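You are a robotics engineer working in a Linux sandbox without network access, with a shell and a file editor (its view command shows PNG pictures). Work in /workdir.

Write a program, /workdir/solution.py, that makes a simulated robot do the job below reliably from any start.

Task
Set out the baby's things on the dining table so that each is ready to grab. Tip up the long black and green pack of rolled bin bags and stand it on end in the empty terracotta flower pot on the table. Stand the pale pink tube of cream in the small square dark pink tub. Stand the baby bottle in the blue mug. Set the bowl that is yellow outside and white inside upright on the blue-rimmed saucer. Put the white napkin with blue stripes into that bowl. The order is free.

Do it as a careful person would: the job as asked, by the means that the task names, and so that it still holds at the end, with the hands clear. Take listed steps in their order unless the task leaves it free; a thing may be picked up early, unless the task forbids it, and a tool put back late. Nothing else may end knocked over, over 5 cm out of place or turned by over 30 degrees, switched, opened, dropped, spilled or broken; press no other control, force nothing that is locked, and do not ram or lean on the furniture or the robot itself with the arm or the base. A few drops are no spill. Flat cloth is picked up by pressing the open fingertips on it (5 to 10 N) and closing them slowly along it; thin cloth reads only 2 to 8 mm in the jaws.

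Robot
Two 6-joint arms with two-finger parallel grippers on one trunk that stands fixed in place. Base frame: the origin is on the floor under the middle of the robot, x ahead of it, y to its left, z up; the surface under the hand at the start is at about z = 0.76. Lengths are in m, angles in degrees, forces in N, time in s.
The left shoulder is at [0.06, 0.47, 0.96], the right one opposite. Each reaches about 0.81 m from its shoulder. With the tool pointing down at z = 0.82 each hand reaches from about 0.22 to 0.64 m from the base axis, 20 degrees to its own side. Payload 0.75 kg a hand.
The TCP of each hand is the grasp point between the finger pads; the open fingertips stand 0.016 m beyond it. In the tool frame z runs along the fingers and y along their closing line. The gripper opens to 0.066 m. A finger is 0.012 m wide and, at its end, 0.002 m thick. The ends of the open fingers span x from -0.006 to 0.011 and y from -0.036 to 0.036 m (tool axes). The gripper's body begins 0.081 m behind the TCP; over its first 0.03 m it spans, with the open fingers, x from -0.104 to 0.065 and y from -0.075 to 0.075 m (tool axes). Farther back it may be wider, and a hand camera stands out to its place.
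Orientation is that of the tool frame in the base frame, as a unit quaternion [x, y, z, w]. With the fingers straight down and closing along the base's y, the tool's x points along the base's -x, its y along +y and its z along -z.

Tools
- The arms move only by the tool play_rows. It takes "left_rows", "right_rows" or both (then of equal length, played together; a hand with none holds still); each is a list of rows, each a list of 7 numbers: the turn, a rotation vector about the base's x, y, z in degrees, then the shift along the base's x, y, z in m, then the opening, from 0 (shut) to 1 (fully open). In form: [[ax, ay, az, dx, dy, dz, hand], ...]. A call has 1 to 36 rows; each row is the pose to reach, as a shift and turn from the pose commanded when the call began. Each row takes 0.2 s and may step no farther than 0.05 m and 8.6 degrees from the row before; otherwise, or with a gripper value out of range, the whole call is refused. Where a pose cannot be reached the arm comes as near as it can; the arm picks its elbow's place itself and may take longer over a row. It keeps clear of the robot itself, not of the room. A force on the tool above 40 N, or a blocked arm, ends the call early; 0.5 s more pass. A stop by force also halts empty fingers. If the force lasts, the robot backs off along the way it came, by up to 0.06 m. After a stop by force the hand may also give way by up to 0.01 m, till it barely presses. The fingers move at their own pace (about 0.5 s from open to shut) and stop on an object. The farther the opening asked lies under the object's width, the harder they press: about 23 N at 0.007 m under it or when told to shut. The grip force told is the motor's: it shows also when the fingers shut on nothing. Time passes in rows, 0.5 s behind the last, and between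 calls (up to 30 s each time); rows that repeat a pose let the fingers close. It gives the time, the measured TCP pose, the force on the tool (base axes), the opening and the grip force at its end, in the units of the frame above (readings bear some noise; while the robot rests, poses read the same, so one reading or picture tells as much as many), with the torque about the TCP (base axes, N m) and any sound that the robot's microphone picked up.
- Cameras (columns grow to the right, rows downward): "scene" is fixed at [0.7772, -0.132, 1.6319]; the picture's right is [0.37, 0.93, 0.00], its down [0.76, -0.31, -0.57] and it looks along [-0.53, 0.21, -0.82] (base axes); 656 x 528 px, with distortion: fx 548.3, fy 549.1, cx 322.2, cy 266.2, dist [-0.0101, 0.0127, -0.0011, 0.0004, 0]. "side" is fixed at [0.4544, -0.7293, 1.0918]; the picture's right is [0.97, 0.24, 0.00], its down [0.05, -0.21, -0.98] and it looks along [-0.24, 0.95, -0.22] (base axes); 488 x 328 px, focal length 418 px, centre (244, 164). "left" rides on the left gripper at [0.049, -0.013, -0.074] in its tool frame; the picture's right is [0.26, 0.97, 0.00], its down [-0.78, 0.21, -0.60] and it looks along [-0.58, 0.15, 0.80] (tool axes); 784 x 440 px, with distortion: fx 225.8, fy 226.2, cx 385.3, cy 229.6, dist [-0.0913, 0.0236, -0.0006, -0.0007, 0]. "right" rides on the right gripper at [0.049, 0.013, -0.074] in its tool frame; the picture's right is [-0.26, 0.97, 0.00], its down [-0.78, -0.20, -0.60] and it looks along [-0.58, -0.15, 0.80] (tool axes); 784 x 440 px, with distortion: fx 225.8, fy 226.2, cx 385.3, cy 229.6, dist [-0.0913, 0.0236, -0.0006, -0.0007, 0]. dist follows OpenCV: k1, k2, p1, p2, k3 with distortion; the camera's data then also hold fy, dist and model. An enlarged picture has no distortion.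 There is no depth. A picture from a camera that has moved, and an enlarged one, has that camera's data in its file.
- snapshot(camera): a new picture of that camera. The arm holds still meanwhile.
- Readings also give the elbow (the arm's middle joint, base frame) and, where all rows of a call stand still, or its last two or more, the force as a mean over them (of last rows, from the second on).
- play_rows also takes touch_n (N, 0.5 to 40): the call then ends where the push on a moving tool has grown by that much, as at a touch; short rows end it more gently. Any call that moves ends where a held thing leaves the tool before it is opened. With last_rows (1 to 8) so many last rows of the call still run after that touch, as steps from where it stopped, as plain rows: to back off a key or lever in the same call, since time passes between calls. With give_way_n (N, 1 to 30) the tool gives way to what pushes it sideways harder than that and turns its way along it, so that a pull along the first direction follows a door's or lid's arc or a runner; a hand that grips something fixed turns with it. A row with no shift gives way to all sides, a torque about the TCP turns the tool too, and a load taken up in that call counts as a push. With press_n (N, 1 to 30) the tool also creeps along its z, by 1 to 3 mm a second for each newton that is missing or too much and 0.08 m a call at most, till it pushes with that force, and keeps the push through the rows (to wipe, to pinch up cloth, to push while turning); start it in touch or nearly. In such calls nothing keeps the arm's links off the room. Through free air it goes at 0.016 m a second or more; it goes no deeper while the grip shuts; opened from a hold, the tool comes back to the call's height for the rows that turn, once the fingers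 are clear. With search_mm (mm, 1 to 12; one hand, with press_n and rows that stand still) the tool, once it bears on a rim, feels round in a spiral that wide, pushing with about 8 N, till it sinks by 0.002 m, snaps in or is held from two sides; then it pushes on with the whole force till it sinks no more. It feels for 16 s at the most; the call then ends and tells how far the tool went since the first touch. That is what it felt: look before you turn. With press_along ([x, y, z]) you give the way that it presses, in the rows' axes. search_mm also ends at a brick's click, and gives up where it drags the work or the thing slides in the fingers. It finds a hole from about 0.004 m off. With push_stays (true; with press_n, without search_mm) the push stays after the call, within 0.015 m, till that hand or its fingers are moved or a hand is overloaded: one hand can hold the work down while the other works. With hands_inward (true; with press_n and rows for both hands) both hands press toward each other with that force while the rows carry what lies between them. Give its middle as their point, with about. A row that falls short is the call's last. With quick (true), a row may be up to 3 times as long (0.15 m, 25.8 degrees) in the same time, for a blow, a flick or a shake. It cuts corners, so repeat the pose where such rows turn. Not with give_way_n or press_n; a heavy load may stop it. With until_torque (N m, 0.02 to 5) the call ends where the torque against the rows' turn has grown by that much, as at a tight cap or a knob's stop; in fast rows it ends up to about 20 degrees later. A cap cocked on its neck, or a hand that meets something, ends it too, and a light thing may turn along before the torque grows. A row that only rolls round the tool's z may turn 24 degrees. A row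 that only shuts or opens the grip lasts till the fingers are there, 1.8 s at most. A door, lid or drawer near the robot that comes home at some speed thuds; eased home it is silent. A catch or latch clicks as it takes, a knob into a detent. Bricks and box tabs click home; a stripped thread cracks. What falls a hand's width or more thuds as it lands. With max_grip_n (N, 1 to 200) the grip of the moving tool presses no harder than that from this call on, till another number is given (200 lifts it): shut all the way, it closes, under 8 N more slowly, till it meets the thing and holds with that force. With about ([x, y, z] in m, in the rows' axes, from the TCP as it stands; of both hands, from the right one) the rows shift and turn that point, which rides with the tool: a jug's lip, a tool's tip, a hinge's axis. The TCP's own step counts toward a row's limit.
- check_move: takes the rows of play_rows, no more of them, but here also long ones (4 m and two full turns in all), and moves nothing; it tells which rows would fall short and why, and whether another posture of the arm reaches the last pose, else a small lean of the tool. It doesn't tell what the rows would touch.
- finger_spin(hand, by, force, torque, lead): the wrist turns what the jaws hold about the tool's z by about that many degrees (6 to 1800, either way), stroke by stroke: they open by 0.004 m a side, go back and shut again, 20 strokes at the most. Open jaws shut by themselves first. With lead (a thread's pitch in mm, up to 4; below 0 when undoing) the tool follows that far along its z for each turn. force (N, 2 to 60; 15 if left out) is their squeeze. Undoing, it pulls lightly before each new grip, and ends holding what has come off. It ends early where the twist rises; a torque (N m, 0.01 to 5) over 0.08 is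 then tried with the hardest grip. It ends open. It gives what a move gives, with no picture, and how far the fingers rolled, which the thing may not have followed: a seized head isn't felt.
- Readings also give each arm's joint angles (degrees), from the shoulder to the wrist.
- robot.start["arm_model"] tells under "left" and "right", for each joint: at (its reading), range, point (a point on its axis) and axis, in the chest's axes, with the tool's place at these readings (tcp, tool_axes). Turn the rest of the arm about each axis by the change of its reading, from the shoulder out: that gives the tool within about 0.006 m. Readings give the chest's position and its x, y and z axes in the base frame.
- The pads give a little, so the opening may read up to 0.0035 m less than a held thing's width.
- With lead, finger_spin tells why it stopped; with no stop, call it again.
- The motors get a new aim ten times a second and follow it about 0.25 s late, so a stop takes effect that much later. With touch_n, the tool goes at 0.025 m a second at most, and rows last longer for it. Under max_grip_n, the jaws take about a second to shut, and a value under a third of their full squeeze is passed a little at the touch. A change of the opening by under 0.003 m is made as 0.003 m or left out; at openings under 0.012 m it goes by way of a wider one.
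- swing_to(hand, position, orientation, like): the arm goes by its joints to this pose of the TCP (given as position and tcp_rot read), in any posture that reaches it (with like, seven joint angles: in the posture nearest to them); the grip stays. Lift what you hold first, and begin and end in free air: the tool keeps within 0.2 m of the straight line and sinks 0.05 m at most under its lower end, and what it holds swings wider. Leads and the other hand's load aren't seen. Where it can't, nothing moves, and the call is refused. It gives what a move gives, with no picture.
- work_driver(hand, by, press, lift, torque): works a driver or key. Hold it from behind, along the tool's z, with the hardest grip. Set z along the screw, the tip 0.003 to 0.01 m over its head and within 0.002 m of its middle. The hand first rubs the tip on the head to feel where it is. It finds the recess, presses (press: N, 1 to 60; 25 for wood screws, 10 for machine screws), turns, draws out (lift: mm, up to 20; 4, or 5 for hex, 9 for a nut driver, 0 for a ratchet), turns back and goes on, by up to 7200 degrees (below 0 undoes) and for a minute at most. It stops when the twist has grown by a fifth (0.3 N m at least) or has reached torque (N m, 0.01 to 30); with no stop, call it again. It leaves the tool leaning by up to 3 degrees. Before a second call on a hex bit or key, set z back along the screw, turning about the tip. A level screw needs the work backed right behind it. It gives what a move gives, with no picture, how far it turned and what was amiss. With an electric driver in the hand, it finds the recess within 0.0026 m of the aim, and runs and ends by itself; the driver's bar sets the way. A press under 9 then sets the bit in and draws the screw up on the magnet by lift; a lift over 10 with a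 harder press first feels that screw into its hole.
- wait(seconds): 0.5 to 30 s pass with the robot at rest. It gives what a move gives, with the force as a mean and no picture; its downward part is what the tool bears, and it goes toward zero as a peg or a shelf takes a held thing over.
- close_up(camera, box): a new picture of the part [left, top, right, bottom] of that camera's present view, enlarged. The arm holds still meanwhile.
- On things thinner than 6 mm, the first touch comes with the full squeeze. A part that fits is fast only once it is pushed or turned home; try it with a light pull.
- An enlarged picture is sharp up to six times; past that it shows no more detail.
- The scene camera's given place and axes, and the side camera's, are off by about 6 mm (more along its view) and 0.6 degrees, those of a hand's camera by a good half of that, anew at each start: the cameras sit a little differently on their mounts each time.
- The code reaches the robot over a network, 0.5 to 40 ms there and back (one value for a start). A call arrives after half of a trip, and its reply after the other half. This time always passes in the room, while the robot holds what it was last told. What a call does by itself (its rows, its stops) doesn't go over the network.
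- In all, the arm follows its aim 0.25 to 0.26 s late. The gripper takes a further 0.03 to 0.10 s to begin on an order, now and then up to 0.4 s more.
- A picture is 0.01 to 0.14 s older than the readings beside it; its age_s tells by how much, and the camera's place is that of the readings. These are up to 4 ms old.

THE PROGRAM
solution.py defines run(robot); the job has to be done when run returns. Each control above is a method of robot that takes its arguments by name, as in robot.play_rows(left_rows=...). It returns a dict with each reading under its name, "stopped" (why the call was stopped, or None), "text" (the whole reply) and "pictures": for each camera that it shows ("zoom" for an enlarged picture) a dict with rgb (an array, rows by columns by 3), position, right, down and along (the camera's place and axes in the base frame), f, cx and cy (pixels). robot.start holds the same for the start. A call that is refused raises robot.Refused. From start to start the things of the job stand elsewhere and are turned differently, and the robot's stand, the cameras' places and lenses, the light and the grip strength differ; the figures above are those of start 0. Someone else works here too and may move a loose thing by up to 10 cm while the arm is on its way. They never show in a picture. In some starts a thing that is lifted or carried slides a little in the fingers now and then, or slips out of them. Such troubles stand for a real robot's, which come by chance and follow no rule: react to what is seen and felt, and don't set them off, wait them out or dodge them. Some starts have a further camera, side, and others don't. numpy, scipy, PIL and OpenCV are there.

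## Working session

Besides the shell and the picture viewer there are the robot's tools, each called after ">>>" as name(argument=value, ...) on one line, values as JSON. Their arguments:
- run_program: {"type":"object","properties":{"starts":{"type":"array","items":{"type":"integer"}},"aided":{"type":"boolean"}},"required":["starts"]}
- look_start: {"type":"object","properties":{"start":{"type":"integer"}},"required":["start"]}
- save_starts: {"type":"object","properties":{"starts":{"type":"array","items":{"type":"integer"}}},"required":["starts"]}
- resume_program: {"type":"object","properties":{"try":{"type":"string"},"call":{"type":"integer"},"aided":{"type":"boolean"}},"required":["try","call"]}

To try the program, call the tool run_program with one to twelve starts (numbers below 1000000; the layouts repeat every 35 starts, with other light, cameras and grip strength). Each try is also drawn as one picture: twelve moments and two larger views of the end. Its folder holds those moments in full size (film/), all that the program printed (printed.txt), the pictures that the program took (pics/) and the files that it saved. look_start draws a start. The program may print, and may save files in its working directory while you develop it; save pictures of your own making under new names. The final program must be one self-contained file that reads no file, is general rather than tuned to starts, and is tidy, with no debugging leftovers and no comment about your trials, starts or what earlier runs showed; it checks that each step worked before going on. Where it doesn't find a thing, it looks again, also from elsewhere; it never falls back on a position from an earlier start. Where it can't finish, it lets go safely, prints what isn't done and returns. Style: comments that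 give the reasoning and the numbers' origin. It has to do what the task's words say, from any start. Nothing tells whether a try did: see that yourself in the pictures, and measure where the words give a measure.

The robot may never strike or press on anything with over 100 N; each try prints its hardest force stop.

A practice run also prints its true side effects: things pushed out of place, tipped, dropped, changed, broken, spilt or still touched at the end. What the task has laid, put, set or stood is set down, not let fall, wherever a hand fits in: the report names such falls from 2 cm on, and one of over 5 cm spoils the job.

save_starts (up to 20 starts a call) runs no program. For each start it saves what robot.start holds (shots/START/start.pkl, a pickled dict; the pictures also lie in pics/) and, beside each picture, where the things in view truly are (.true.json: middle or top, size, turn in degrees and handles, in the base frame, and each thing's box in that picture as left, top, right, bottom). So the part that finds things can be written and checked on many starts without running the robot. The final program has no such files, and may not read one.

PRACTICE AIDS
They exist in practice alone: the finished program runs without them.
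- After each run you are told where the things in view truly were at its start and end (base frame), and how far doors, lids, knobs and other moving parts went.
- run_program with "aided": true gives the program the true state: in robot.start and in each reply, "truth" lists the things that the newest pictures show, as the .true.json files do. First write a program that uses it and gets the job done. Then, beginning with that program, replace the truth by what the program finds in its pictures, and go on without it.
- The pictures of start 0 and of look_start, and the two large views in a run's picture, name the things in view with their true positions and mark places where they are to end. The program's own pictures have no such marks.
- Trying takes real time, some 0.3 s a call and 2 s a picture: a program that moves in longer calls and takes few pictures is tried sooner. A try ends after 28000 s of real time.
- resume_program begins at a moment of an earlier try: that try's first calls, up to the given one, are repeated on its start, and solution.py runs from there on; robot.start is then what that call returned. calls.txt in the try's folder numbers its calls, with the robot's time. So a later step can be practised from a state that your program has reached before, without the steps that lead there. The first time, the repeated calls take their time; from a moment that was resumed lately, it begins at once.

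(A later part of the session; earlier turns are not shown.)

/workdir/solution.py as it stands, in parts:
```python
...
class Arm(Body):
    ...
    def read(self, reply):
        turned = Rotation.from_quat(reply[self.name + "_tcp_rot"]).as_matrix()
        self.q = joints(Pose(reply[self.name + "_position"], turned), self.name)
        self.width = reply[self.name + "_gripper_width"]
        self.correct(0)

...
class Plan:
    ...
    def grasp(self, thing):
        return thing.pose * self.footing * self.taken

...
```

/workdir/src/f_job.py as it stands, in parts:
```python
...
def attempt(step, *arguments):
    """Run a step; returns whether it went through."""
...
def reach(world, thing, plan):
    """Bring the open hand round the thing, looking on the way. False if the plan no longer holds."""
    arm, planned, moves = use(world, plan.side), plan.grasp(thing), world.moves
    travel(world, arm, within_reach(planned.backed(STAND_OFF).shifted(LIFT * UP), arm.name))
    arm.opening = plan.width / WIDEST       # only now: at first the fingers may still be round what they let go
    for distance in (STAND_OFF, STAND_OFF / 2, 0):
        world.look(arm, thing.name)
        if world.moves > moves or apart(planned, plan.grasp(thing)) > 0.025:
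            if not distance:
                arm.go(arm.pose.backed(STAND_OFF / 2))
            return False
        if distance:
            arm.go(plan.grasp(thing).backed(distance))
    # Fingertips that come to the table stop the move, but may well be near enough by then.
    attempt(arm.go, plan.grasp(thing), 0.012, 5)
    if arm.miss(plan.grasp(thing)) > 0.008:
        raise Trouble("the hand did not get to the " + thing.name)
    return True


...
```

View /workdir/shots/17/pics/000_scene.png

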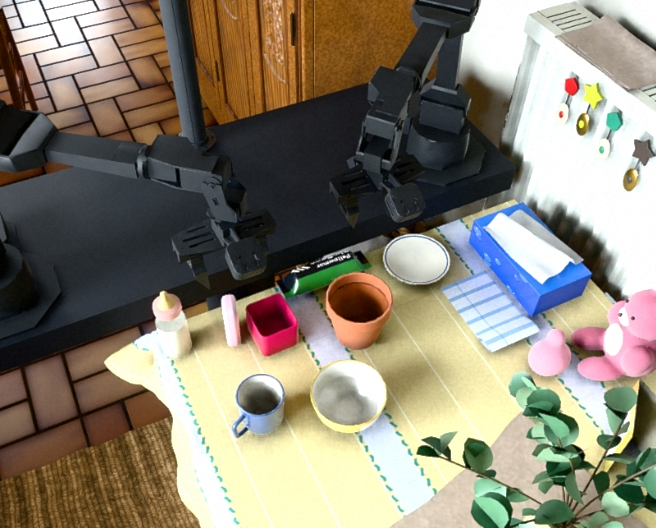

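```bash
cd /workdir && python3 - <<'E'
p='src/f_job.py'; s=open(p).read()
old='''    # Fingertips that come to the table stop the move, but may well be near enough by then.
    attempt(arm.go, plan.grasp(thing), 0.012, 5)
'''
new='''    # Slowly, as a stop takes effect late. Fingertips that come to the table stop the move, but may be near enough by then.
    attempt(arm.go, plan.grasp(thing), 0.006, 5)
'''
assert old in s
s=s.replace(old,new); open(p,'w').write(s)
E
./build.sh final && md5sum solution.py && diff final_v6.py solution.py; awk '{print length}' solution.py | sort -n | tail -3
```

```text
1647 solution.py
13797d1fa07293672c8870e78e700524  solution.py
9a10
> import functools
768a770
> @functools.lru_cache
772a775,780
> @functools.lru_cache
> def swept_skin(width):
>     """Points all over the space that the hand sweeps on its way in, too close together for a corner to get between."""
>     return np.vstack([skin(np.vstack([points, points - STAND_OFF * UP]), 0.009) for points in fingers(width) + HAND_BODY])
> 
> 
821c829
<     def visit_cost(self, side, tools, points, rise):
---
>     def visit_cost(self, side, tools, width, rise):
823c831
<         cost = self.cost(side, tools, points)
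---
>         cost, points = self.cost(side, tools, swept_skin(width)), hand_skin(width)
825,826c833
<         for by in (STAND_OFF / 2, STAND_OFF):
<             cost[some] = np.maximum(cost[some], self.cost(side, tools[some].backed(by), points))
---
>         cost[some] = np.maximum(cost[some], self.cost(side, tools[some].backed(STAND_OFF), points))
941c948
<                 cost = own_cost[these] + room.visit_cost(side, tools, hand_skin(width), LIFT)
---
>                 cost = own_cost[these] + room.visit_cost(side, tools, width, LIFT)
953d959
<         points = hand_skin(width)
960,961c966,967
<             plan.cost += (room.visit_cost(side, placed, points, hover_height(name)) + 0.5 * swing).min()
<             plan.cost += room.cost(side, path[1:], points).max() if swings(thing) else 0
---
>             plan.cost += (room.visit_cost(side, placed, width, hover_height(name)) + 0.5 * swing).min()
>             plan.cost += room.cost(side, path[1:], hand_skin(width)).max() if swings(thing) else 0
989c995,996
<     cost = 30 * np.hypot(dx, dy) + abs(yaw) / 20 + room.visit_cost(best.side, goals, hand_skin(best.width), LIFT) / 2
---
>     leaving = room.visit_cost(best.side, goals, best.width, LIFT)
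>     cost = 30 * np.hypot(dx, dy) + abs(yaw) / 20 + np.where(leaving > TOO_TIGHT, np.inf, leaving)
1326,1327c1333,1334
<     # Fingertips that come to the table stop the move, but may well be near enough by then.
<     attempt(arm.go, plan.grasp(thing), 0.012, 5)
---
>     # Slowly, as a stop takes effect late. Fingertips that come to the table stop the move, but may be near enough by then.
>     attempt(arm.go, plan.grasp(thing), 0.006, 5)
1418c1425
<             cost = Room(world.all(name)).visit_cost(arm.name, goals, hand_skin(plan.width), hover)
---
>             cost = Room(world.all(name)).visit_cost(arm.name, goals, plan.width, hover)
1445c1452
<     cost = 20 * np.linalg.norm(shifts, axis=1) + room.visit_cost(arm.name, path[0].shifted(shifts), hand_skin(plan.width), LIFT)
---
>     cost = 20 * np.linalg.norm(shifts, axis=1) + room.visit_cost(arm.name, path[0].shifted(shifts), plan.width, LIFT)
1488c1495
<     cost = Room(world.all("bowl", "saucer") if in_bowl else world.all()).visit_cost(arm.name, poses, hand_skin(WIDEST), 0.1)
---
>     cost = Room(world.all("bowl", "saucer") if in_bowl else world.all()).visit_cost(arm.name, poses, WIDEST, 0.1)
129
130
130
```

>>> run_program(starts=[141,158,159,161,167,169,172,140,142,143,144,145])

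```text
start 141: the program ran to its end; ended at 401 s after 285 calls; force stops 0; side effects: none; picture: runs/038_start141/film.png
truly, at the start (base frame, m): roll of bin bags middle [0.229, 0.16, 0.786], turned -90.0 degrees; flower pot top [0.341, 0.191, 0.767], turned -94.0 degrees; hand cream tube middle [0.23, 0.024, 0.815], turned 100.0 degrees; pink caddy top [0.342, 0.036, 0.764], turned -15.0 degrees; baby bottle middle [0.272, -0.13, 0.842], turned 141.0 degrees; tea mug top [0.37, -0.1, 0.765], turned -90.0 degrees; breakfast bowl middle [0.527, 0.008, 0.793], turned 138.0 degrees; saucer middle [0.261, 0.387, 0.769], turned -5.0 degrees; napkin middle [0.431, 0.421, 0.762], its own corners [[0.347, 0.47, 0.76], [0.347, 0.47, 0.761], [0.346, 0.469, 0.761], [0.347, 0.47, 0.761]], 28% lying open; tea mug middle [0.37, -0.114, 0.805], turned -90.0 degrees; sponge caddy middle [0.342, 0.036, 0.792], turned -15.0 degrees; tissue middle [0.375, 0.545, 0.837], its own corners [[0.286, 0.588, 0.828], [0.296, 0.481, 0.837], [0.465, 0.503, 0.828], [0.455, 0.608, 0.836]], 84% lying open; charm magnet middle [0.42, 0.694, 1.017], turned 0.0 degrees; tissue box middle [0.375, 0.545, 0.794], turned -90.0 degrees; charm magnet middle [0.34, 0.694, 1.023], turned 0.0 degrees; charm magnet middle [0.51, 0.694, 1.076], turned 0.0 degrees
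truly, at the end (base frame, m): roll of bin bags middle [0.392, 0.185, 0.86], turned 61.0 degrees; flower pot top [0.38, 0.165, 0.767], turned -108.0 degrees; hand cream tube middle [0.342, 0.037, 0.819], turned 125.0 degrees; pink caddy top [0.342, 0.036, 0.764], turned -15.0 degrees; baby bottle middle [0.372, -0.099, 0.854], turned 136.0 degrees; tea mug top [0.37, -0.1, 0.765], turned -90.0 degrees; breakfast bowl middle [0.262, 0.387, 0.8], turned 64.0 degrees; saucer middle [0.261, 0.387, 0.769], turned -5.0 degrees; napkin middle [0.258, 0.398, 0.79], its own corners [[0.298, 0.397, 0.785], [0.286, 0.403, 0.774], [0.279, 0.441, 0.82], [0.282, 0.437, 0.805]], 12% lying open; flower pot middle [0.38, 0.165, 0.814], turned -108.0 degrees; tissue middle [0.375, 0.545, 0.837], its own corners [[0.286, 0.588, 0.828], [0.296, 0.481, 0.837], [0.465, 0.503, 0.828], [0.455, 0.608, 0.836]], 84% lying open; charm magnet middle [0.22, 0.694, 1.023], turned 0.0 degrees; charm magnet middle [0.275, 0.694, 1.042], turned 0.0 degrees; tea mug middle [0.37, -0.114, 0.805], turned -90.0 degrees; tissue box middle [0.375, 0.545, 0.794], turned -90.0 degrees; charm magnet middle [0.34, 0.694, 1.023], turned 0.0 degrees
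Trouble: stopped in row 6 (left hand): the held thing left the tool; the commanded pose is now the measured one
All five things are set out.

start 158: the program ran to its end; ended at 305 s after 217 calls; force stops 0; side effects: none; picture: runs/038_start158/film.png
truly, at the start (base frame, m): roll of bin bags middle [0.229, 0.11, 0.786], turned -90.0 degrees; flower pot top [0.348, 0.131, 0.767], turned -76.0 degrees; hand cream tube middle [0.317, -0.134, 0.815], turned 13.0 degrees; pink caddy top [0.371, -0.024, 0.764], turned 102.0 degrees; baby bottle middle [0.243, -0.116, 0.842], turned 106.0 degrees; tea mug top [0.507, -0.142, 0.765], turned 62.0 degrees; breakfast bowl middle [0.572, 0.136, 0.793], turned 90.0 degrees; saucer middle [0.253, 0.29, 0.769], turned -86.0 degrees; napkin middle [0.431, 0.371, 0.762], its own corners [[0.347, 0.42, 0.76], [0.347, 0.42, 0.761], [0.346, 0.419, 0.761], [0.347, 0.42, 0.761]], 28% lying open; sponge caddy middle [0.371, -0.024, 0.792], turned 102.0 degrees; tea mug middle [0.514, -0.129, 0.805], turned 62.0 degrees; flower pot middle [0.348, 0.131, 0.814], turned -76.0 degrees; tissue middle [0.375, 0.495, 0.837], its own corners [[0.286, 0.538, 0.828], [0.296, 0.431, 0.837], [0.464, 0.453, 0.828], [0.454, 0.558, 0.836]], 84% lying open; tissue box middle [0.375, 0.495, 0.794], turned -90.0 degrees; pompom toy middle [0.584, 0.391, 0.79]; charm magnet middle [0.42, 0.644, 1.017], turned 0.0 degrees
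truly, at the end (base frame, m): roll of bin bags middle [0.359, 0.112, 0.861], turned -64.0 degrees; hand cream tube middle [0.373, -0.022, 0.819], turned -65.0 degrees; pink caddy top [0.371, -0.024, 0.764], turned 102.0 degrees; baby bottle middle [0.507, -0.141, 0.854], turned 89.0 degrees; tea mug top [0.507, -0.142, 0.765], turned 62.0 degrees; breakfast bowl middle [0.252, 0.29, 0.8], turned 27.0 degrees; saucer middle [0.253, 0.29, 0.769], turned -86.0 degrees; napkin middle [0.253, 0.289, 0.79], its own corners [[0.265, 0.307, 0.782], [0.247, 0.314, 0.776], [0.25, 0.319, 0.781], [0.274, 0.324, 0.787]], 11% lying open; charm magnet middle [0.22, 0.644, 1.023], turned 0.0 degrees; charm magnet middle [0.275, 0.644, 1.042], turned 0.0 degrees; tissue middle [0.375, 0.495, 0.837], its own corners [[0.286, 0.538, 0.828], [0.296, 0.431, 0.837], [0.464, 0.453, 0.828], [0.454, 0.558, 0.836]], 84% lying open; flower pot middle [0.349, 0.131, 0.814], turned -77.0 degrees; charm magnet middle [0.34, 0.644, 1.023], turned 0.0 degrees; tissue box middle [0.375, 0.495, 0.794], turned -90.0 degrees; tea towel middle [0.238, 0.706, 1.124], its own corners [[0.139, 0.643, 1.121], [0.146, 0.643, 1.123], [0.144, 0.645, 1.123], [0.143, 0.656, 1.126]], 27% lying open; charm magnet middle [0.42, 0.644, 1.017], turned 0.0 degrees
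All five things are set out.

start 159: the program ran to its end; ended at 457 s after 313 calls; force stops 0; side effects: none; picture: runs/038_start159/film.png
truly, at the start (base frame, m): roll of bin bags middle [0.223, 0.094, 0.786], turned 87.0 degrees; flower pot top [0.376, 0.171, 0.767], turned -94.0 degrees; hand cream tube middle [0.304, -0.045, 0.815], turned 4.0 degrees; pink caddy top [0.359, 0.032, 0.764], turned -111.0 degrees; baby bottle middle [0.231, -0.136, 0.842], turned -30.0 degrees; tea mug top [0.422, -0.112, 0.765], turned 10.0 degrees; breakfast bowl middle [0.538, 0.138, 0.793], turned -107.0 degrees; saucer middle [0.257, 0.349, 0.769], turned 176.0 degrees; napkin middle [0.431, 0.421, 0.762], its own corners [[0.347, 0.47, 0.76], [0.347, 0.47, 0.761], [0.346, 0.469, 0.761], [0.347, 0.47, 0.761]], 28% lying open; flower pot middle [0.376, 0.171, 0.814], turned -94.0 degrees; tissue middle [0.375, 0.545, 0.837], its own corners [[0.286, 0.588, 0.828], [0.296, 0.481, 0.837], [0.464, 0.503, 0.828], [0.454, 0.608, 0.836]], 84% lying open; tea mug middle [0.436, -0.11, 0.805], turned 10.0 degrees; sponge caddy middle [0.359, 0.032, 0.792], turned -111.0 degrees; pompom toy middle [0.584, 0.441, 0.79]; tissue box middle [0.375, 0.545, 0.794], turned -90.0 degrees; charm magnet middle [0.42, 0.694, 1.017], turned 0.0 degrees
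truly, at the end (base frame, m): roll of bin bags middle [0.388, 0.19, 0.861], turned -108.0 degrees; flower pot top [0.378, 0.171, 0.767], turned -92.0 degrees; hand cream tube middle [0.365, 0.03, 0.819], turned 9.0 degrees; pink caddy top [0.363, 0.032, 0.764], turned -113.0 degrees; baby bottle middle [0.423, -0.109, 0.854], turned -30.0 degrees; tea mug top [0.422, -0.112, 0.765], turned 10.0 degrees; breakfast bowl middle [0.259, 0.349, 0.8], turned 154.0 degrees; saucer middle [0.257, 0.349, 0.769], turned 176.0 degrees; napkin middle [0.265, 0.351, 0.79], its own corners [[0.299, 0.351, 0.787], [0.282, 0.369, 0.778], [0.309, 0.383, 0.83], [0.308, 0.385, 0.835]], 11% lying open; flower pot middle [0.378, 0.171, 0.814], turned -92.0 degrees; charm magnet middle [0.22, 0.694, 1.023], turned 0.0 degrees; tissue middle [0.375, 0.545, 0.837], its own corners [[0.286, 0.588, 0.828], [0.296, 0.481, 0.837], [0.464, 0.503, 0.828], [0.454, 0.608, 0.836]], 84% lying open; charm magnet middle [0.275, 0.694, 1.042], turned 0.0 degrees; tissue box middle [0.375, 0.545, 0.794], turned -90.0 degrees; charm magnet middle [0.34, 0.694, 1.023], turned 0.0 degrees; tea mug middle [0.436, -0.11, 0.805], turned 10.0 degrees
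All five things are set out.

start 161: the program ran to its end; ended at 417 s after 277 calls; force stops 0; side effects: none; picture: runs/038_start161/film.png
truly, at the start (base frame, m): roll of bin bags middle [0.229, 0.16, 0.786], turned -90.0 degrees; flower pot top [0.37, 0.197, 0.767], turned 80.0 degrees; hand cream tube middle [0.242, -0.003, 0.815], turned -162.0 degrees; pink caddy top [0.347, 0.052, 0.764], turned -32.0 degrees; baby bottle middle [0.282, -0.082, 0.842], turned -14.0 degrees; tea mug top [0.405, -0.111, 0.765], turned -82.0 degrees; breakfast bowl middle [0.538, 0.127, 0.793], turned 64.0 degrees; saucer middle [0.27, 0.35, 0.769], turned -90.0 degrees; napkin middle [0.431, 0.421, 0.762], its own corners [[0.347, 0.47, 0.76], [0.347, 0.47, 0.761], [0.346, 0.469, 0.761], [0.347, 0.47, 0.761]], 28% lying open; tea mug middle [0.407, -0.125, 0.805], turned -82.0 degrees; sponge caddy middle [0.347, 0.052, 0.792], turned -32.0 degrees; flower pot middle [0.37, 0.197, 0.814], turned 80.0 degrees; tissue middle [0.375, 0.545, 0.837], its own corners [[0.286, 0.588, 0.828], [0.296, 0.481, 0.837], [0.464, 0.503, 0.828], [0.454, 0.608, 0.836]], 84% lying open; pompom toy middle [0.584, 0.441, 0.79]; tissue box middle [0.375, 0.545, 0.794], turned -90.0 degrees; charm magnet middle [0.42, 0.694, 1.017], turned 0.0 degrees
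truly, at the end (base frame, m): roll of bin bags middle [0.376, 0.175, 0.861], turned -74.0 degrees; hand cream tube middle [0.348, 0.05, 0.819], turned -144.0 degrees; pink caddy top [0.347, 0.052, 0.764], turned -32.0 degrees; baby bottle middle [0.406, -0.11, 0.854], turned -24.0 degrees; tea mug top [0.405, -0.111, 0.765], turned -82.0 degrees; breakfast bowl middle [0.27, 0.351, 0.8], turned -19.0 degrees; saucer middle [0.27, 0.35, 0.769], turned -90.0 degrees; napkin middle [0.265, 0.338, 0.792], its own corners [[0.279, 0.382, 0.774], [0.252, 0.347, 0.774], [0.245, 0.388, 0.793], [0.307, 0.381, 0.794]], 11% lying open; flower pot middle [0.369, 0.196, 0.814], turned 82.0 degrees; tissue middle [0.375, 0.545, 0.837], its own corners [[0.286, 0.588, 0.828], [0.296, 0.481, 0.837], [0.464, 0.503, 0.828], [0.454, 0.608, 0.836]], 84% lying open; charm magnet middle [0.22, 0.694, 1.023], turned 0.0 degrees; charm magnet middle [0.275, 0.694, 1.042], turned 0.0 degrees; tissue box middle [0.375, 0.545, 0.794], turned -90.0 degrees; charm magnet middle [0.34, 0.694, 1.023], turned 0.0 degrees; tea mug middle [0.407, -0.125, 0.805], turned -82.0 degrees; sponge caddy middle [0.347, 0.052, 0.792], turned -32.0 degrees
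Trouble: the napkin is not in the fingers
All five things are set out.

start 167: the program ran to its end; ended at 329 s after 220 calls; force stops 0; side effects: none; picture: runs/038_start167/film.png
truly, at the start (base frame, m): roll of bin bags middle [0.218, 0.122, 0.786], turned -90.0 degrees; flower pot top [0.372, 0.096, 0.767], turned 104.0 degrees; hand cream tube middle [0.246, -0.065, 0.815], turned 93.0 degrees; pink caddy top [0.34, -0.03, 0.764], turned -90.0 degrees; baby bottle middle [0.247, -0.143, 0.842], turned -172.0 degrees; tea mug top [0.375, -0.135, 0.765], turned -172.0 degrees; breakfast bowl middle [0.551, 0.041, 0.793], turned -59.0 degrees; saucer middle [0.27, 0.3, 0.769], turned -90.0 degrees; napkin middle [0.431, 0.371, 0.762], its own corners [[0.347, 0.42, 0.76], [0.347, 0.42, 0.761], [0.346, 0.419, 0.761], [0.347, 0.42, 0.761]], 28% lying open; tea mug middle [0.361, -0.137, 0.805], turned -172.0 degrees; sponge caddy middle [0.34, -0.03, 0.792], turned -90.0 degrees; flower pot middle [0.372, 0.096, 0.814], turned 104.0 degrees; tissue middle [0.375, 0.495, 0.837], its own corners [[0.286, 0.538, 0.828], [0.296, 0.431, 0.837], [0.464, 0.453, 0.828], [0.454, 0.558, 0.836]], 84% lying open
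truly, at the end (base frame, m): roll of bin bags middle [0.349, 0.089, 0.859], turned -5.0 degrees; flower pot top [0.372, 0.096, 0.767], turned 104.0 degrees; hand cream tube middle [0.339, -0.028, 0.819], turned 109.0 degrees; baby bottle middle [0.375, -0.135, 0.854], turned 179.0 degrees; tea mug top [0.375, -0.135, 0.765], turned -172.0 degrees; breakfast bowl middle [0.27, 0.301, 0.8], turned 170.0 degrees; saucer middle [0.27, 0.3, 0.769], turned -90.0 degrees; napkin middle [0.264, 0.3, 0.792], its own corners [[0.257, 0.356, 0.819], [0.291, 0.326, 0.774], [0.235, 0.335, 0.796], [0.27, 0.346, 0.812]], 11% lying open; charm magnet middle [0.22, 0.644, 1.023], turned 0.0 degrees; charm magnet middle [0.275, 0.644, 1.042], turned 0.0 degrees; tissue middle [0.375, 0.495, 0.837], its own corners [[0.286, 0.538, 0.828], [0.296, 0.431, 0.837], [0.464, 0.453, 0.828], [0.454, 0.558, 0.836]], 84% lying open; charm magnet middle [0.34, 0.644, 1.023], turned 0.0 degrees; tea mug middle [0.361, -0.137, 0.805], turned -172.0 degrees; tissue box middle [0.375, 0.495, 0.794], turned -90.0 degrees; flower pot middle [0.372, 0.096, 0.814], turned 104.0 degrees; tea towel middle [0.238, 0.706, 1.124], its own corners [[0.139, 0.643, 1.121], [0.146, 0.643, 1.123], [0.144, 0.645, 1.123], [0.143, 0.656, 1.126]], 27% lying open
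All five things are set out.

start 169: the program ran to its end; ended at 398 s after 285 calls; force stops 0; side effects: none; picture: runs/038_start169/film.png
truly, at the start (base frame, m): roll of bin bags middle [0.229, 0.16, 0.786], turned -90.0 degrees; flower pot top [0.351, 0.183, 0.767], turned 80.0 degrees; hand cream tube middle [0.25, -0.028, 0.815], turned 22.0 degrees; pink caddy top [0.347, 0.013, 0.764], turned 116.0 degrees; baby bottle middle [0.262, -0.146, 0.842], turned -87.0 degrees; tea mug top [0.517, -0.09, 0.765], turned -3.0 degrees; breakfast bowl middle [0.555, 0.112, 0.793], turned 84.0 degrees; saucer middle [0.27, 0.35, 0.769], turned -90.0 degrees; napkin middle [0.431, 0.421, 0.762], its own corners [[0.347, 0.47, 0.76], [0.347, 0.47, 0.761], [0.346, 0.469, 0.761], [0.347, 0.47, 0.761]], 28% lying open; flower pot middle [0.351, 0.183, 0.814], turned 80.0 degrees; sponge caddy middle [0.347, 0.013, 0.792], turned 116.0 degrees; tea mug middle [0.531, -0.091, 0.805], turned -3.0 degrees; tissue middle [0.375, 0.545, 0.837], its own corners [[0.286, 0.588, 0.828], [0.296, 0.481, 0.837], [0.465, 0.503, 0.828], [0.455, 0.608, 0.836]], 84% lying open; tissue box middle [0.375, 0.545, 0.794], turned -90.0 degrees; pompom toy middle [0.584, 0.441, 0.79]; charm magnet middle [0.34, 0.694, 1.023], turned 0.0 degrees
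truly, at the end (base frame, m): roll of bin bags middle [0.367, 0.167, 0.861], turned -40.0 degrees; hand cream tube middle [0.348, 0.013, 0.819], turned 53.0 degrees; pink caddy top [0.347, 0.013, 0.764], turned 116.0 degrees; baby bottle middle [0.519, -0.089, 0.854], turned -104.0 degrees; tea mug top [0.518, -0.089, 0.765], turned -3.0 degrees; breakfast bowl middle [0.275, 0.349, 0.8], turned -28.0 degrees; saucer middle [0.27, 0.35, 0.769], turned -90.0 degrees; napkin middle [0.288, 0.342, 0.794], its own corners [[0.306, 0.399, 0.829], [0.3, 0.35, 0.774], [0.302, 0.371, 0.782], [0.302, 0.352, 0.775]], 13% lying open; flower pot middle [0.351, 0.183, 0.814], turned 80.0 degrees; tissue middle [0.375, 0.545, 0.837], its own corners [[0.286, 0.588, 0.828], [0.296, 0.481, 0.837], [0.465, 0.503, 0.828], [0.455, 0.608, 0.836]], 84% lying open; tissue box middle [0.375, 0.545, 0.794], turned -90.0 degrees; charm magnet middle [0.34, 0.694, 1.023], turned 0.0 degrees; sponge caddy middle [0.347, 0.013, 0.792], turned 116.0 degrees; charm magnet middle [0.42, 0.694, 1.017], turned 0.0 degrees
Trouble: the napkin is not in the fingers
Trouble: the napkin is not in the fingers
All five things are set out.

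start 172: the program ran to its end; ended at 360 s after 250 calls; force stops 0; side effects: none; picture: runs/038_start172/film.png
truly, at the start (base frame, m): roll of bin bags middle [0.221, 0.173, 0.786], turned -87.0 degrees; flower pot top [0.473, 0.262, 0.767], turned -30.0 degrees; hand cream tube middle [0.337, -0.064, 0.815], turned -151.0 degrees; pink caddy top [0.371, 0.075, 0.764], turned -123.0 degrees; baby bottle middle [0.249, -0.154, 0.842], turned 36.0 degrees; tea mug top [0.507, -0.078, 0.765], turned -49.0 degrees; breakfast bowl middle [0.51, 0.096, 0.793], turned -93.0 degrees; saucer middle [0.27, 0.35, 0.769], turned -90.0 degrees; napkin middle [0.431, 0.421, 0.762], its own corners [[0.347, 0.47, 0.76], [0.347, 0.47, 0.761], [0.346, 0.469, 0.761], [0.347, 0.47, 0.761]], 28% lying open; tissue middle [0.375, 0.545, 0.837], its own corners [[0.286, 0.588, 0.828], [0.296, 0.481, 0.837], [0.465, 0.503, 0.828], [0.455, 0.608, 0.836]], 84% lying open; charm magnet middle [0.42, 0.694, 1.017], turned 0.0 degrees; charm magnet middle [0.34, 0.694, 1.023], turned 0.0 degrees; charm magnet middle [0.51, 0.694, 1.076], turned 0.0 degrees; charm magnet middle [0.275, 0.694, 1.042], turned 0.0 degrees; flower pot middle [0.473, 0.262, 0.814], turned -30.0 degrees; sponge caddy middle [0.371, 0.075, 0.792], turned -123.0 degrees
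truly, at the end (base frame, m): roll of bin bags middle [0.491, 0.276, 0.861], turned -144.0 degrees; flower pot top [0.473, 0.262, 0.767], turned -30.0 degrees; hand cream tube middle [0.372, 0.074, 0.819], turned -144.0 degrees; pink caddy top [0.371, 0.075, 0.764], turned -123.0 degrees; baby bottle middle [0.507, -0.079, 0.854], turned 87.0 degrees; tea mug top [0.507, -0.078, 0.765], turned -49.0 degrees; breakfast bowl middle [0.272, 0.349, 0.8], turned 40.0 degrees; saucer middle [0.27, 0.35, 0.769], turned -90.0 degrees; napkin middle [0.27, 0.348, 0.788], its own corners [[0.29, 0.374, 0.774], [0.303, 0.371, 0.786], [0.298, 0.383, 0.79], [0.284, 0.383, 0.783]], 10% lying open; charm magnet middle [0.22, 0.694, 1.023], turned 0.0 degrees; tissue middle [0.375, 0.545, 0.837], its own corners [[0.286, 0.588, 0.828], [0.296, 0.481, 0.837], [0.465, 0.503, 0.828], [0.455, 0.608, 0.836]], 84% lying open; charm magnet middle [0.275, 0.694, 1.042], turned 0.0 degrees; flower pot middle [0.473, 0.262, 0.814], turned -30.0 degrees; tissue box middle [0.375, 0.545, 0.794], turned -90.0 degrees; charm magnet middle [0.34, 0.694, 1.023], turned 0.0 degrees; sponge caddy middle [0.371, 0.075, 0.792], turned -123.0 degrees
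Trouble: the napkin is not in the fingers
All five things are set out.

start 140: the program ran to its end; ended at 332 s after 236 calls; force stops 0; side effects: none; picture: runs/038_start140/film.png
truly, at the start (base frame, m): roll of bin bags middle [0.229, 0.16, 0.786], turned -90.0 degrees; flower pot top [0.37, 0.16, 0.767], turned -90.0 degrees; hand cream tube middle [0.323, -0.073, 0.815], turned -96.0 degrees; pink caddy top [0.323, 0.027, 0.764], turned 118.0 degrees; baby bottle middle [0.28, -0.149, 0.842], turned 12.0 degrees; tea mug top [0.41, -0.138, 0.765], turned 89.0 degrees; breakfast bowl middle [0.536, 0.071, 0.793], turned -9.0 degrees; saucer middle [0.27, 0.35, 0.769], turned -90.0 degrees; napkin middle [0.431, 0.421, 0.762], its own corners [[0.347, 0.47, 0.76], [0.347, 0.47, 0.761], [0.346, 0.469, 0.761], [0.347, 0.47, 0.761]], 28% lying open; sponge caddy middle [0.323, 0.027, 0.792], turned 118.0 degrees; flower pot middle [0.37, 0.16, 0.814], turned -90.0 degrees; tea mug middle [0.41, -0.124, 0.805], turned 89.0 degrees; tissue middle [0.375, 0.545, 0.837], its own corners [[0.286, 0.588, 0.828], [0.296, 0.481, 0.837], [0.465, 0.503, 0.828], [0.455, 0.608, 0.836]], 84% lying open; tissue box middle [0.375, 0.545, 0.794], turned -90.0 degrees; pompom toy middle [0.584, 0.441, 0.79]; charm magnet middle [0.34, 0.694, 1.023], turned 0.0 degrees
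truly, at the end (base frame, m): roll of bin bags middle [0.388, 0.173, 0.861], turned -126.0 degrees; hand cream tube middle [0.324, 0.026, 0.819], turned -83.0 degrees; pink caddy top [0.323, 0.027, 0.764], turned 118.0 degrees; baby bottle middle [0.412, -0.136, 0.854], turned -10.0 degrees; tea mug top [0.41, -0.138, 0.765], turned 89.0 degrees; breakfast bowl middle [0.265, 0.353, 0.8], turned -61.0 degrees; saucer middle [0.27, 0.35, 0.769], turned -90.0 degrees; napkin middle [0.261, 0.355, 0.788], its own corners [[0.262, 0.359, 0.774], [0.241, 0.345, 0.774], [0.22, 0.401, 0.846], [0.266, 0.399, 0.794]], 11% lying open; flower pot middle [0.37, 0.16, 0.814], turned -90.0 degrees; charm magnet middle [0.22, 0.694, 1.023], turned 0.0 degrees; tissue middle [0.375, 0.545, 0.837], its own corners [[0.286, 0.588, 0.828], [0.296, 0.481, 0.837], [0.465, 0.503, 0.828], [0.455, 0.608, 0.836]], 84% lying open; charm magnet middle [0.275, 0.694, 1.042], turned 0.0 degrees; tissue box middle [0.375, 0.545, 0.794], turned -90.0 degrees; tea mug middle [0.41, -0.123, 0.805], turned 89.0 degrees; charm magnet middle [0.34, 0.694, 1.023], turned 0.0 degrees; sponge caddy middle [0.323, 0.027, 0.792], turned 118.0 degrees
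Trouble: the napkin is not in the fingers
All five things are set out.

start 142: the program ran to its end; ended at 386 s after 278 calls; force stops 0; side effects: none; picture: runs/038_start142/film.png
truly, at the start (base frame, m): roll of bin bags middle [0.229, 0.16, 0.786], turned -90.0 degrees; flower pot top [0.371, 0.17, 0.767], turned 72.0 degrees; hand cream tube middle [0.282, -0.05, 0.815], turned 119.0 degrees; pink caddy top [0.34, 0.04, 0.764], turned 96.0 degrees; baby bottle middle [0.24, -0.163, 0.842], turned -86.0 degrees; tea mug top [0.472, -0.078, 0.765], turned -133.0 degrees; breakfast bowl middle [0.551, 0.143, 0.793], turned -58.0 degrees; saucer middle [0.27, 0.35, 0.769], turned -90.0 degrees; napkin middle [0.431, 0.421, 0.762], its own corners [[0.347, 0.47, 0.76], [0.347, 0.47, 0.761], [0.346, 0.469, 0.761], [0.347, 0.47, 0.761]], 28% lying open; tea mug middle [0.462, -0.089, 0.805], turned -133.0 degrees; sponge caddy middle [0.34, 0.04, 0.792], turned 96.0 degrees; flower pot middle [0.371, 0.17, 0.814], turned 72.0 degrees; tissue middle [0.375, 0.545, 0.837], its own corners [[0.286, 0.588, 0.828], [0.296, 0.481, 0.837], [0.465, 0.503, 0.828], [0.455, 0.608, 0.836]], 84% lying open; tissue box middle [0.375, 0.545, 0.794], turned -90.0 degrees; pompom toy middle [0.584, 0.441, 0.79]; charm magnet middle [0.34, 0.694, 1.023], turned 0.0 degrees
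truly, at the end (base frame, m): roll of bin bags middle [0.352, 0.155, 0.86], turned 36.0 degrees; hand cream tube middle [0.341, 0.041, 0.819], turned 127.0 degrees; pink caddy top [0.34, 0.04, 0.764], turned 96.0 degrees; baby bottle middle [0.472, -0.077, 0.854], turned -97.0 degrees; tea mug top [0.472, -0.078, 0.765], turned -133.0 degrees; breakfast bowl middle [0.268, 0.35, 0.8], turned -132.0 degrees; saucer middle [0.27, 0.35, 0.769], turned -90.0 degrees; napkin middle [0.266, 0.355, 0.793], its own corners [[0.269, 0.386, 0.784], [0.261, 0.363, 0.774], [0.268, 0.404, 0.811], [0.297, 0.394, 0.845]], 13% lying open; flower pot middle [0.371, 0.17, 0.814], turned 72.0 degrees; tissue middle [0.375, 0.545, 0.837], its own corners [[0.286, 0.588, 0.828], [0.296, 0.481, 0.837], [0.465, 0.503, 0.828], [0.455, 0.608, 0.836]], 84% lying open; charm magnet middle [0.22, 0.694, 1.023], turned 0.0 degrees; charm magnet middle [0.275, 0.694, 1.042], turned 0.0 degrees; tissue box middle [0.375, 0.545, 0.794], turned -90.0 degrees; charm magnet middle [0.34, 0.694, 1.023], turned 0.0 degrees; sponge caddy middle [0.34, 0.04, 0.792], turned 96.0 degrees; tea towel middle [0.238, 0.756, 1.124], its own corners [[0.139, 0.693, 1.121], [0.146, 0.693, 1.123], [0.144, 0.695, 1.123], [0.143, 0.706, 1.126]], 27% lying open
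All five things are set out.

start 143: the program ran to its end; ended at 278 s after 206 calls; force stops 0; side effects: none; picture: runs/038_start143/film.png
truly, at the start (base frame, m): roll of bin bags middle [0.279, 0.11, 0.786], turned -90.0 degrees; flower pot top [0.391, 0.092, 0.767], turned 171.0 degrees; hand cream tube middle [0.308, -0.083, 0.815], turned -109.0 degrees; pink caddy top [0.393, -0.047, 0.764], turned 168.0 degrees; baby bottle middle [0.325, -0.153, 0.842], turned 96.0 degrees; tea mug top [0.435, -0.195, 0.765], turned 13.0 degrees; breakfast bowl middle [0.599, 0.048, 0.793], turned 2.0 degrees; saucer middle [0.32, 0.3, 0.769], turned -90.0 degrees; napkin middle [0.481, 0.371, 0.762], its own corners [[0.397, 0.42, 0.76], [0.397, 0.42, 0.761], [0.396, 0.419, 0.761], [0.397, 0.42, 0.761]], 28% lying open; sponge caddy middle [0.393, -0.047, 0.792], turned 168.0 degrees; tea mug middle [0.449, -0.192, 0.805], turned 13.0 degrees; flower pot middle [0.391, 0.092, 0.814], turned 171.0 degrees; tissue middle [0.425, 0.495, 0.837], its own corners [[0.336, 0.538, 0.828], [0.346, 0.431, 0.837], [0.514, 0.453, 0.828], [0.504, 0.558, 0.836]], 84% lying open
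truly, at the end (base frame, m): roll of bin bags middle [0.368, 0.089, 0.86], turned 5.0 degrees; flower pot top [0.391, 0.092, 0.767], turned 171.0 degrees; hand cream tube middle [0.393, -0.046, 0.819], turned -1.0 degrees; baby bottle middle [0.436, -0.196, 0.854], turned 67.0 degrees; tea mug top [0.435, -0.195, 0.765], turned 13.0 degrees; breakfast bowl middle [0.321, 0.297, 0.8], turned -146.0 degrees; saucer middle [0.32, 0.3, 0.769], turned -90.0 degrees; napkin middle [0.319, 0.313, 0.792], its own corners [[0.368, 0.304, 0.794], [0.326, 0.305, 0.774], [0.338, 0.354, 0.835], [0.335, 0.355, 0.838]], 11% lying open; charm magnet middle [0.27, 0.644, 1.023], turned 0.0 degrees; charm magnet middle [0.325, 0.644, 1.042], turned 0.0 degrees; tissue middle [0.425, 0.495, 0.837], its own corners [[0.336, 0.538, 0.828], [0.346, 0.431, 0.837], [0.514, 0.453, 0.828], [0.504, 0.558, 0.836]], 84% lying open; charm magnet middle [0.39, 0.644, 1.023], turned 0.0 degrees; tea mug middle [0.449, -0.191, 0.805], turned 13.0 degrees; flower pot middle [0.391, 0.092, 0.814], turned 171.0 degrees; tissue box middle [0.425, 0.495, 0.794], turned -90.0 degrees; charm magnet middle [0.47, 0.644, 1.017], turned 0.0 degrees
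All five things are set out.

start 144: the program ran to its end; ended at 322 s after 231 calls; force stops 0; side effects: none; picture: runs/038_start144/film.png
truly, at the start (base frame, m): roll of bin bags middle [0.235, 0.157, 0.786], turned 83.0 degrees; flower pot top [0.359, 0.153, 0.767], turned -4.0 degrees; hand cream tube middle [0.244, -0.031, 0.815], turned 154.0 degrees; pink caddy top [0.351, 0.026, 0.764], turned 78.0 degrees; baby bottle middle [0.232, -0.119, 0.842], turned -29.0 degrees; tea mug top [0.374, -0.118, 0.765], turned 79.0 degrees; breakfast bowl middle [0.527, 0.147, 0.793], turned -22.0 degrees; saucer middle [0.263, 0.365, 0.769], turned -80.0 degrees; napkin middle [0.431, 0.421, 0.762], its own corners [[0.347, 0.47, 0.76], [0.347, 0.47, 0.761], [0.346, 0.469, 0.761], [0.347, 0.47, 0.761]], 28% lying open; sponge caddy middle [0.351, 0.026, 0.792], turned 78.0 degrees; tea mug middle [0.377, -0.104, 0.805], turned 79.0 degrees; flower pot middle [0.359, 0.153, 0.814], turned -4.0 degrees; tissue middle [0.375, 0.545, 0.837], its own corners [[0.286, 0.588, 0.828], [0.296, 0.481, 0.837], [0.465, 0.503, 0.828], [0.455, 0.608, 0.836]], 84% lying open; charm magnet middle [0.42, 0.694, 1.017], turned 0.0 degrees; charm magnet middle [0.34, 0.694, 1.023], turned 0.0 degrees; charm magnet middle [0.51, 0.694, 1.076], turned 0.0 degrees
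truly, at the end (base frame, m): roll of bin bags middle [0.373, 0.171, 0.861], turned 73.0 degrees; hand cream tube middle [0.35, 0.026, 0.819], turned 178.0 degrees; baby bottle middle [0.375, -0.117, 0.854], turned -27.0 degrees; tea mug top [0.374, -0.117, 0.765], turned 78.0 degrees; breakfast bowl middle [0.267, 0.363, 0.8], turned -111.0 degrees; saucer middle [0.263, 0.365, 0.769], turned -80.0 degrees; napkin middle [0.269, 0.369, 0.789], its own corners [[0.276, 0.366, 0.774], [0.292, 0.356, 0.778], [0.301, 0.406, 0.813], [0.297, 0.415, 0.835]], 11% lying open; flower pot middle [0.36, 0.153, 0.814], turned -2.0 degrees; tissue middle [0.375, 0.545, 0.837], its own corners [[0.286, 0.588, 0.828], [0.296, 0.481, 0.837], [0.465, 0.503, 0.828], [0.455, 0.608, 0.836]], 84% lying open; charm magnet middle [0.22, 0.694, 1.023], turned 0.0 degrees; charm magnet middle [0.275, 0.694, 1.042], turned 0.0 degrees; tissue box middle [0.375, 0.545, 0.794], turned -90.0 degrees; tea mug middle [0.377, -0.103, 0.805], turned 78.0 degrees; charm magnet middle [0.34, 0.694, 1.023], turned 0.0 degrees; tea towel middle [0.238, 0.756, 1.124], its own corners [[0.139, 0.693, 1.121], [0.146, 0.693, 1.123], [0.144, 0.695, 1.123], [0.143, 0.706, 1.126]], 27% lying open; sponge caddy middle [0.351, 0.026, 0.792], turned 78.0 degrees
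All five things are set out.

start 145: the program did not end by itself; ended at 132 s after 102 calls; force stops 0; side effects: none; picture: runs/038_start145/film.png
truly, at the start (base frame, m): roll of bin bags middle [0.229, 0.11, 0.786], turned -90.0 degrees; flower pot top [0.34, 0.109, 0.767], turned -176.0 degrees; hand cream tube middle [0.239, -0.038, 0.815], turned 117.0 degrees; pink caddy top [0.338, -0.013, 0.764], turned -92.0 degrees; baby bottle middle [0.299, -0.157, 0.842], turned -176.0 degrees; tea mug top [0.402, -0.168, 0.765], turned -100.0 degrees; breakfast bowl middle [0.512, 0.034, 0.793], turned 2.0 degrees; saucer middle [0.27, 0.3, 0.769], turned -90.0 degrees; napkin middle [0.431, 0.371, 0.762], its own corners [[0.347, 0.42, 0.76], [0.347, 0.42, 0.761], [0.346, 0.419, 0.761], [0.347, 0.42, 0.761]], 28% lying open; flower pot middle [0.34, 0.109, 0.814], turned -176.0 degrees; tea mug middle [0.399, -0.182, 0.805], turned -100.0 degrees; sponge caddy middle [0.338, -0.013, 0.792], turned -92.0 degrees; tissue middle [0.375, 0.495, 0.837], its own corners [[0.286, 0.538, 0.828], [0.296, 0.431, 0.837], [0.464, 0.453, 0.828], [0.454, 0.558, 0.836]], 84% lying open; tissue box middle [0.375, 0.495, 0.794], turned -90.0 degrees; pompom toy middle [0.584, 0.391, 0.79]
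truly, at the end (base frame, m): roll of bin bags middle [0.248, 0.15, 0.786], turned -102.0 degrees; flower pot top [0.34, 0.109, 0.767], turned -176.0 degrees; hand cream tube middle [0.339, -0.014, 0.819], turned 99.0 degrees; pink caddy top [0.338, -0.013, 0.764], turned -92.0 degrees; baby bottle middle [0.403, -0.168, 0.854], turned 161.0 degrees; tea mug top [0.402, -0.168, 0.765], turned -100.0 degrees; breakfast bowl middle [0.512, 0.034, 0.793], turned 2.0 degrees; saucer middle [0.27, 0.3, 0.769], turned -90.0 degrees; napkin middle [0.431, 0.371, 0.762], its own corners [[0.347, 0.42, 0.76], [0.347, 0.42, 0.761], [0.346, 0.419, 0.761], [0.347, 0.42, 0.761]], 28% lying open; flower pot middle [0.34, 0.109, 0.814], turned -176.0 degrees; sponge caddy middle [0.338, -0.013, 0.792], turned -92.0 degrees; tissue middle [0.375, 0.495, 0.837], its own corners [[0.286, 0.538, 0.828], [0.296, 0.431, 0.837], [0.464, 0.453, 0.828], [0.454, 0.558, 0.836]], 84% lying open; tissue box middle [0.375, 0.495, 0.794], turned -90.0 degrees; pompom toy middle [0.584, 0.391, 0.79]; tea mug middle [0.399, -0.182, 0.805], turned -100.0 degrees
```

```bash
cd /workdir && md5sum solution.py && ls runs/038_start145 runs/038_start145/pics | head -30; echo; cat runs/038_start145/printed.txt; echo ---; tail -12 runs/038_start145/calls.txt | cut -c1-260; echo; ls -la --time-style=full-iso runs/038_start145 runs/038_start145/pics | sort -k7 | tail -12; for s in 141 158 159 161 167 169 172 140 142 143 144 145; do echo $s $(stat -c '%y' runs/038_start$s/film.png); done
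```

```text
13797d1fa07293672c8870e78e700524  solution.py
runs/038_start145:
calls.txt
film
film.png
pics
printed.txt
solution.py

runs/038_start145/pics:
000_left.json
000_left.png
000_right.json
000_right.png
000_scene.json
000_scene.png
000_side.json
000_side.png
004_left.json
004_left.png
008_right.json
008_right.png
010_scene.json
010_scene.png
011_side.json
011_side.png
012_left.json
012_left.png
013_right.json
013_right.png
017_scene.json

---
91 120.0 s play_rows
92 120.0 s snapshot
93 120.0 s snapshot
94 120.1 s snapshot
95 122.9 s play_rows
96 125.0 s play_rows
97 127.8 s play_rows
98 129.5 s play_rows
99 131.6 s play_rows
100 131.6 s snapshot
101 131.7 s snapshot
102 131.7 s snapshot

-rw-r--r-- 1 agent agent    281 1970-01-01 00:00:00.000000000 +0000 114_left.json
-rw-r--r-- 1 agent agent 505074 1970-01-01 00:00:00.000000000 +0000 114_left.png
-rw-r--r--   1 agent agent    1992 1970-01-01 00:00:00.000000000 +0000 calls.txt
-rw-r--r--   1 agent agent 1536936 1970-01-01 00:00:00.000000000 +0000 film.png
-rw-r--r--   1 agent agent   84298 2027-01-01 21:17:14.552228989 +0000 solution.py
-rw-r--r--   1 agent agent       0 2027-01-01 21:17:15.026383219 +0000 printed.txt
drwxr-xr-x 169 agent agent    4096 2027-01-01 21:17:15.247414241 +0000 ..
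drwxr-xr-x 2 agent agent   4096 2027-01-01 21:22:49.584126573 +0000 .
drwxr-xr-x   2 agent agent    4096 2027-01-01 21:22:49.584126573 +0000 pics
drwxr-xr-x   2 agent agent    4096 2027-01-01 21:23:33.435430192 +0000 film
drwxr-xr-x   4 agent agent    4096 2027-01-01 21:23:34.143430222 +0000 .
drwxr-xr-x 4 agent agent   4096 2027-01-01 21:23:34.143430222 +0000 ..
141 1970-01-01 00:00:00.000000000 +0000
158 1970-01-01 00:00:00.000000000 +0000
159 1970-01-01 00:00:00.000000000 +0000
161 1970-01-01 00:00:00.000000000 +0000
167 1970-01-01 00:00:00.000000000 +0000
169 1970-01-01 00:00:00.000000000 +0000
172 1970-01-01 00:00:00.000000000 +0000
140 1970-01-01 00:00:00.000000000 +0000
142 1970-01-01 00:00:00.000000000 +0000
143 1970-01-01 00:00:00.000000000 +0000
144 1970-01-01 00:00:00.000000000 +0000
145 1970-01-01 00:00:00.000000000 +0000
```

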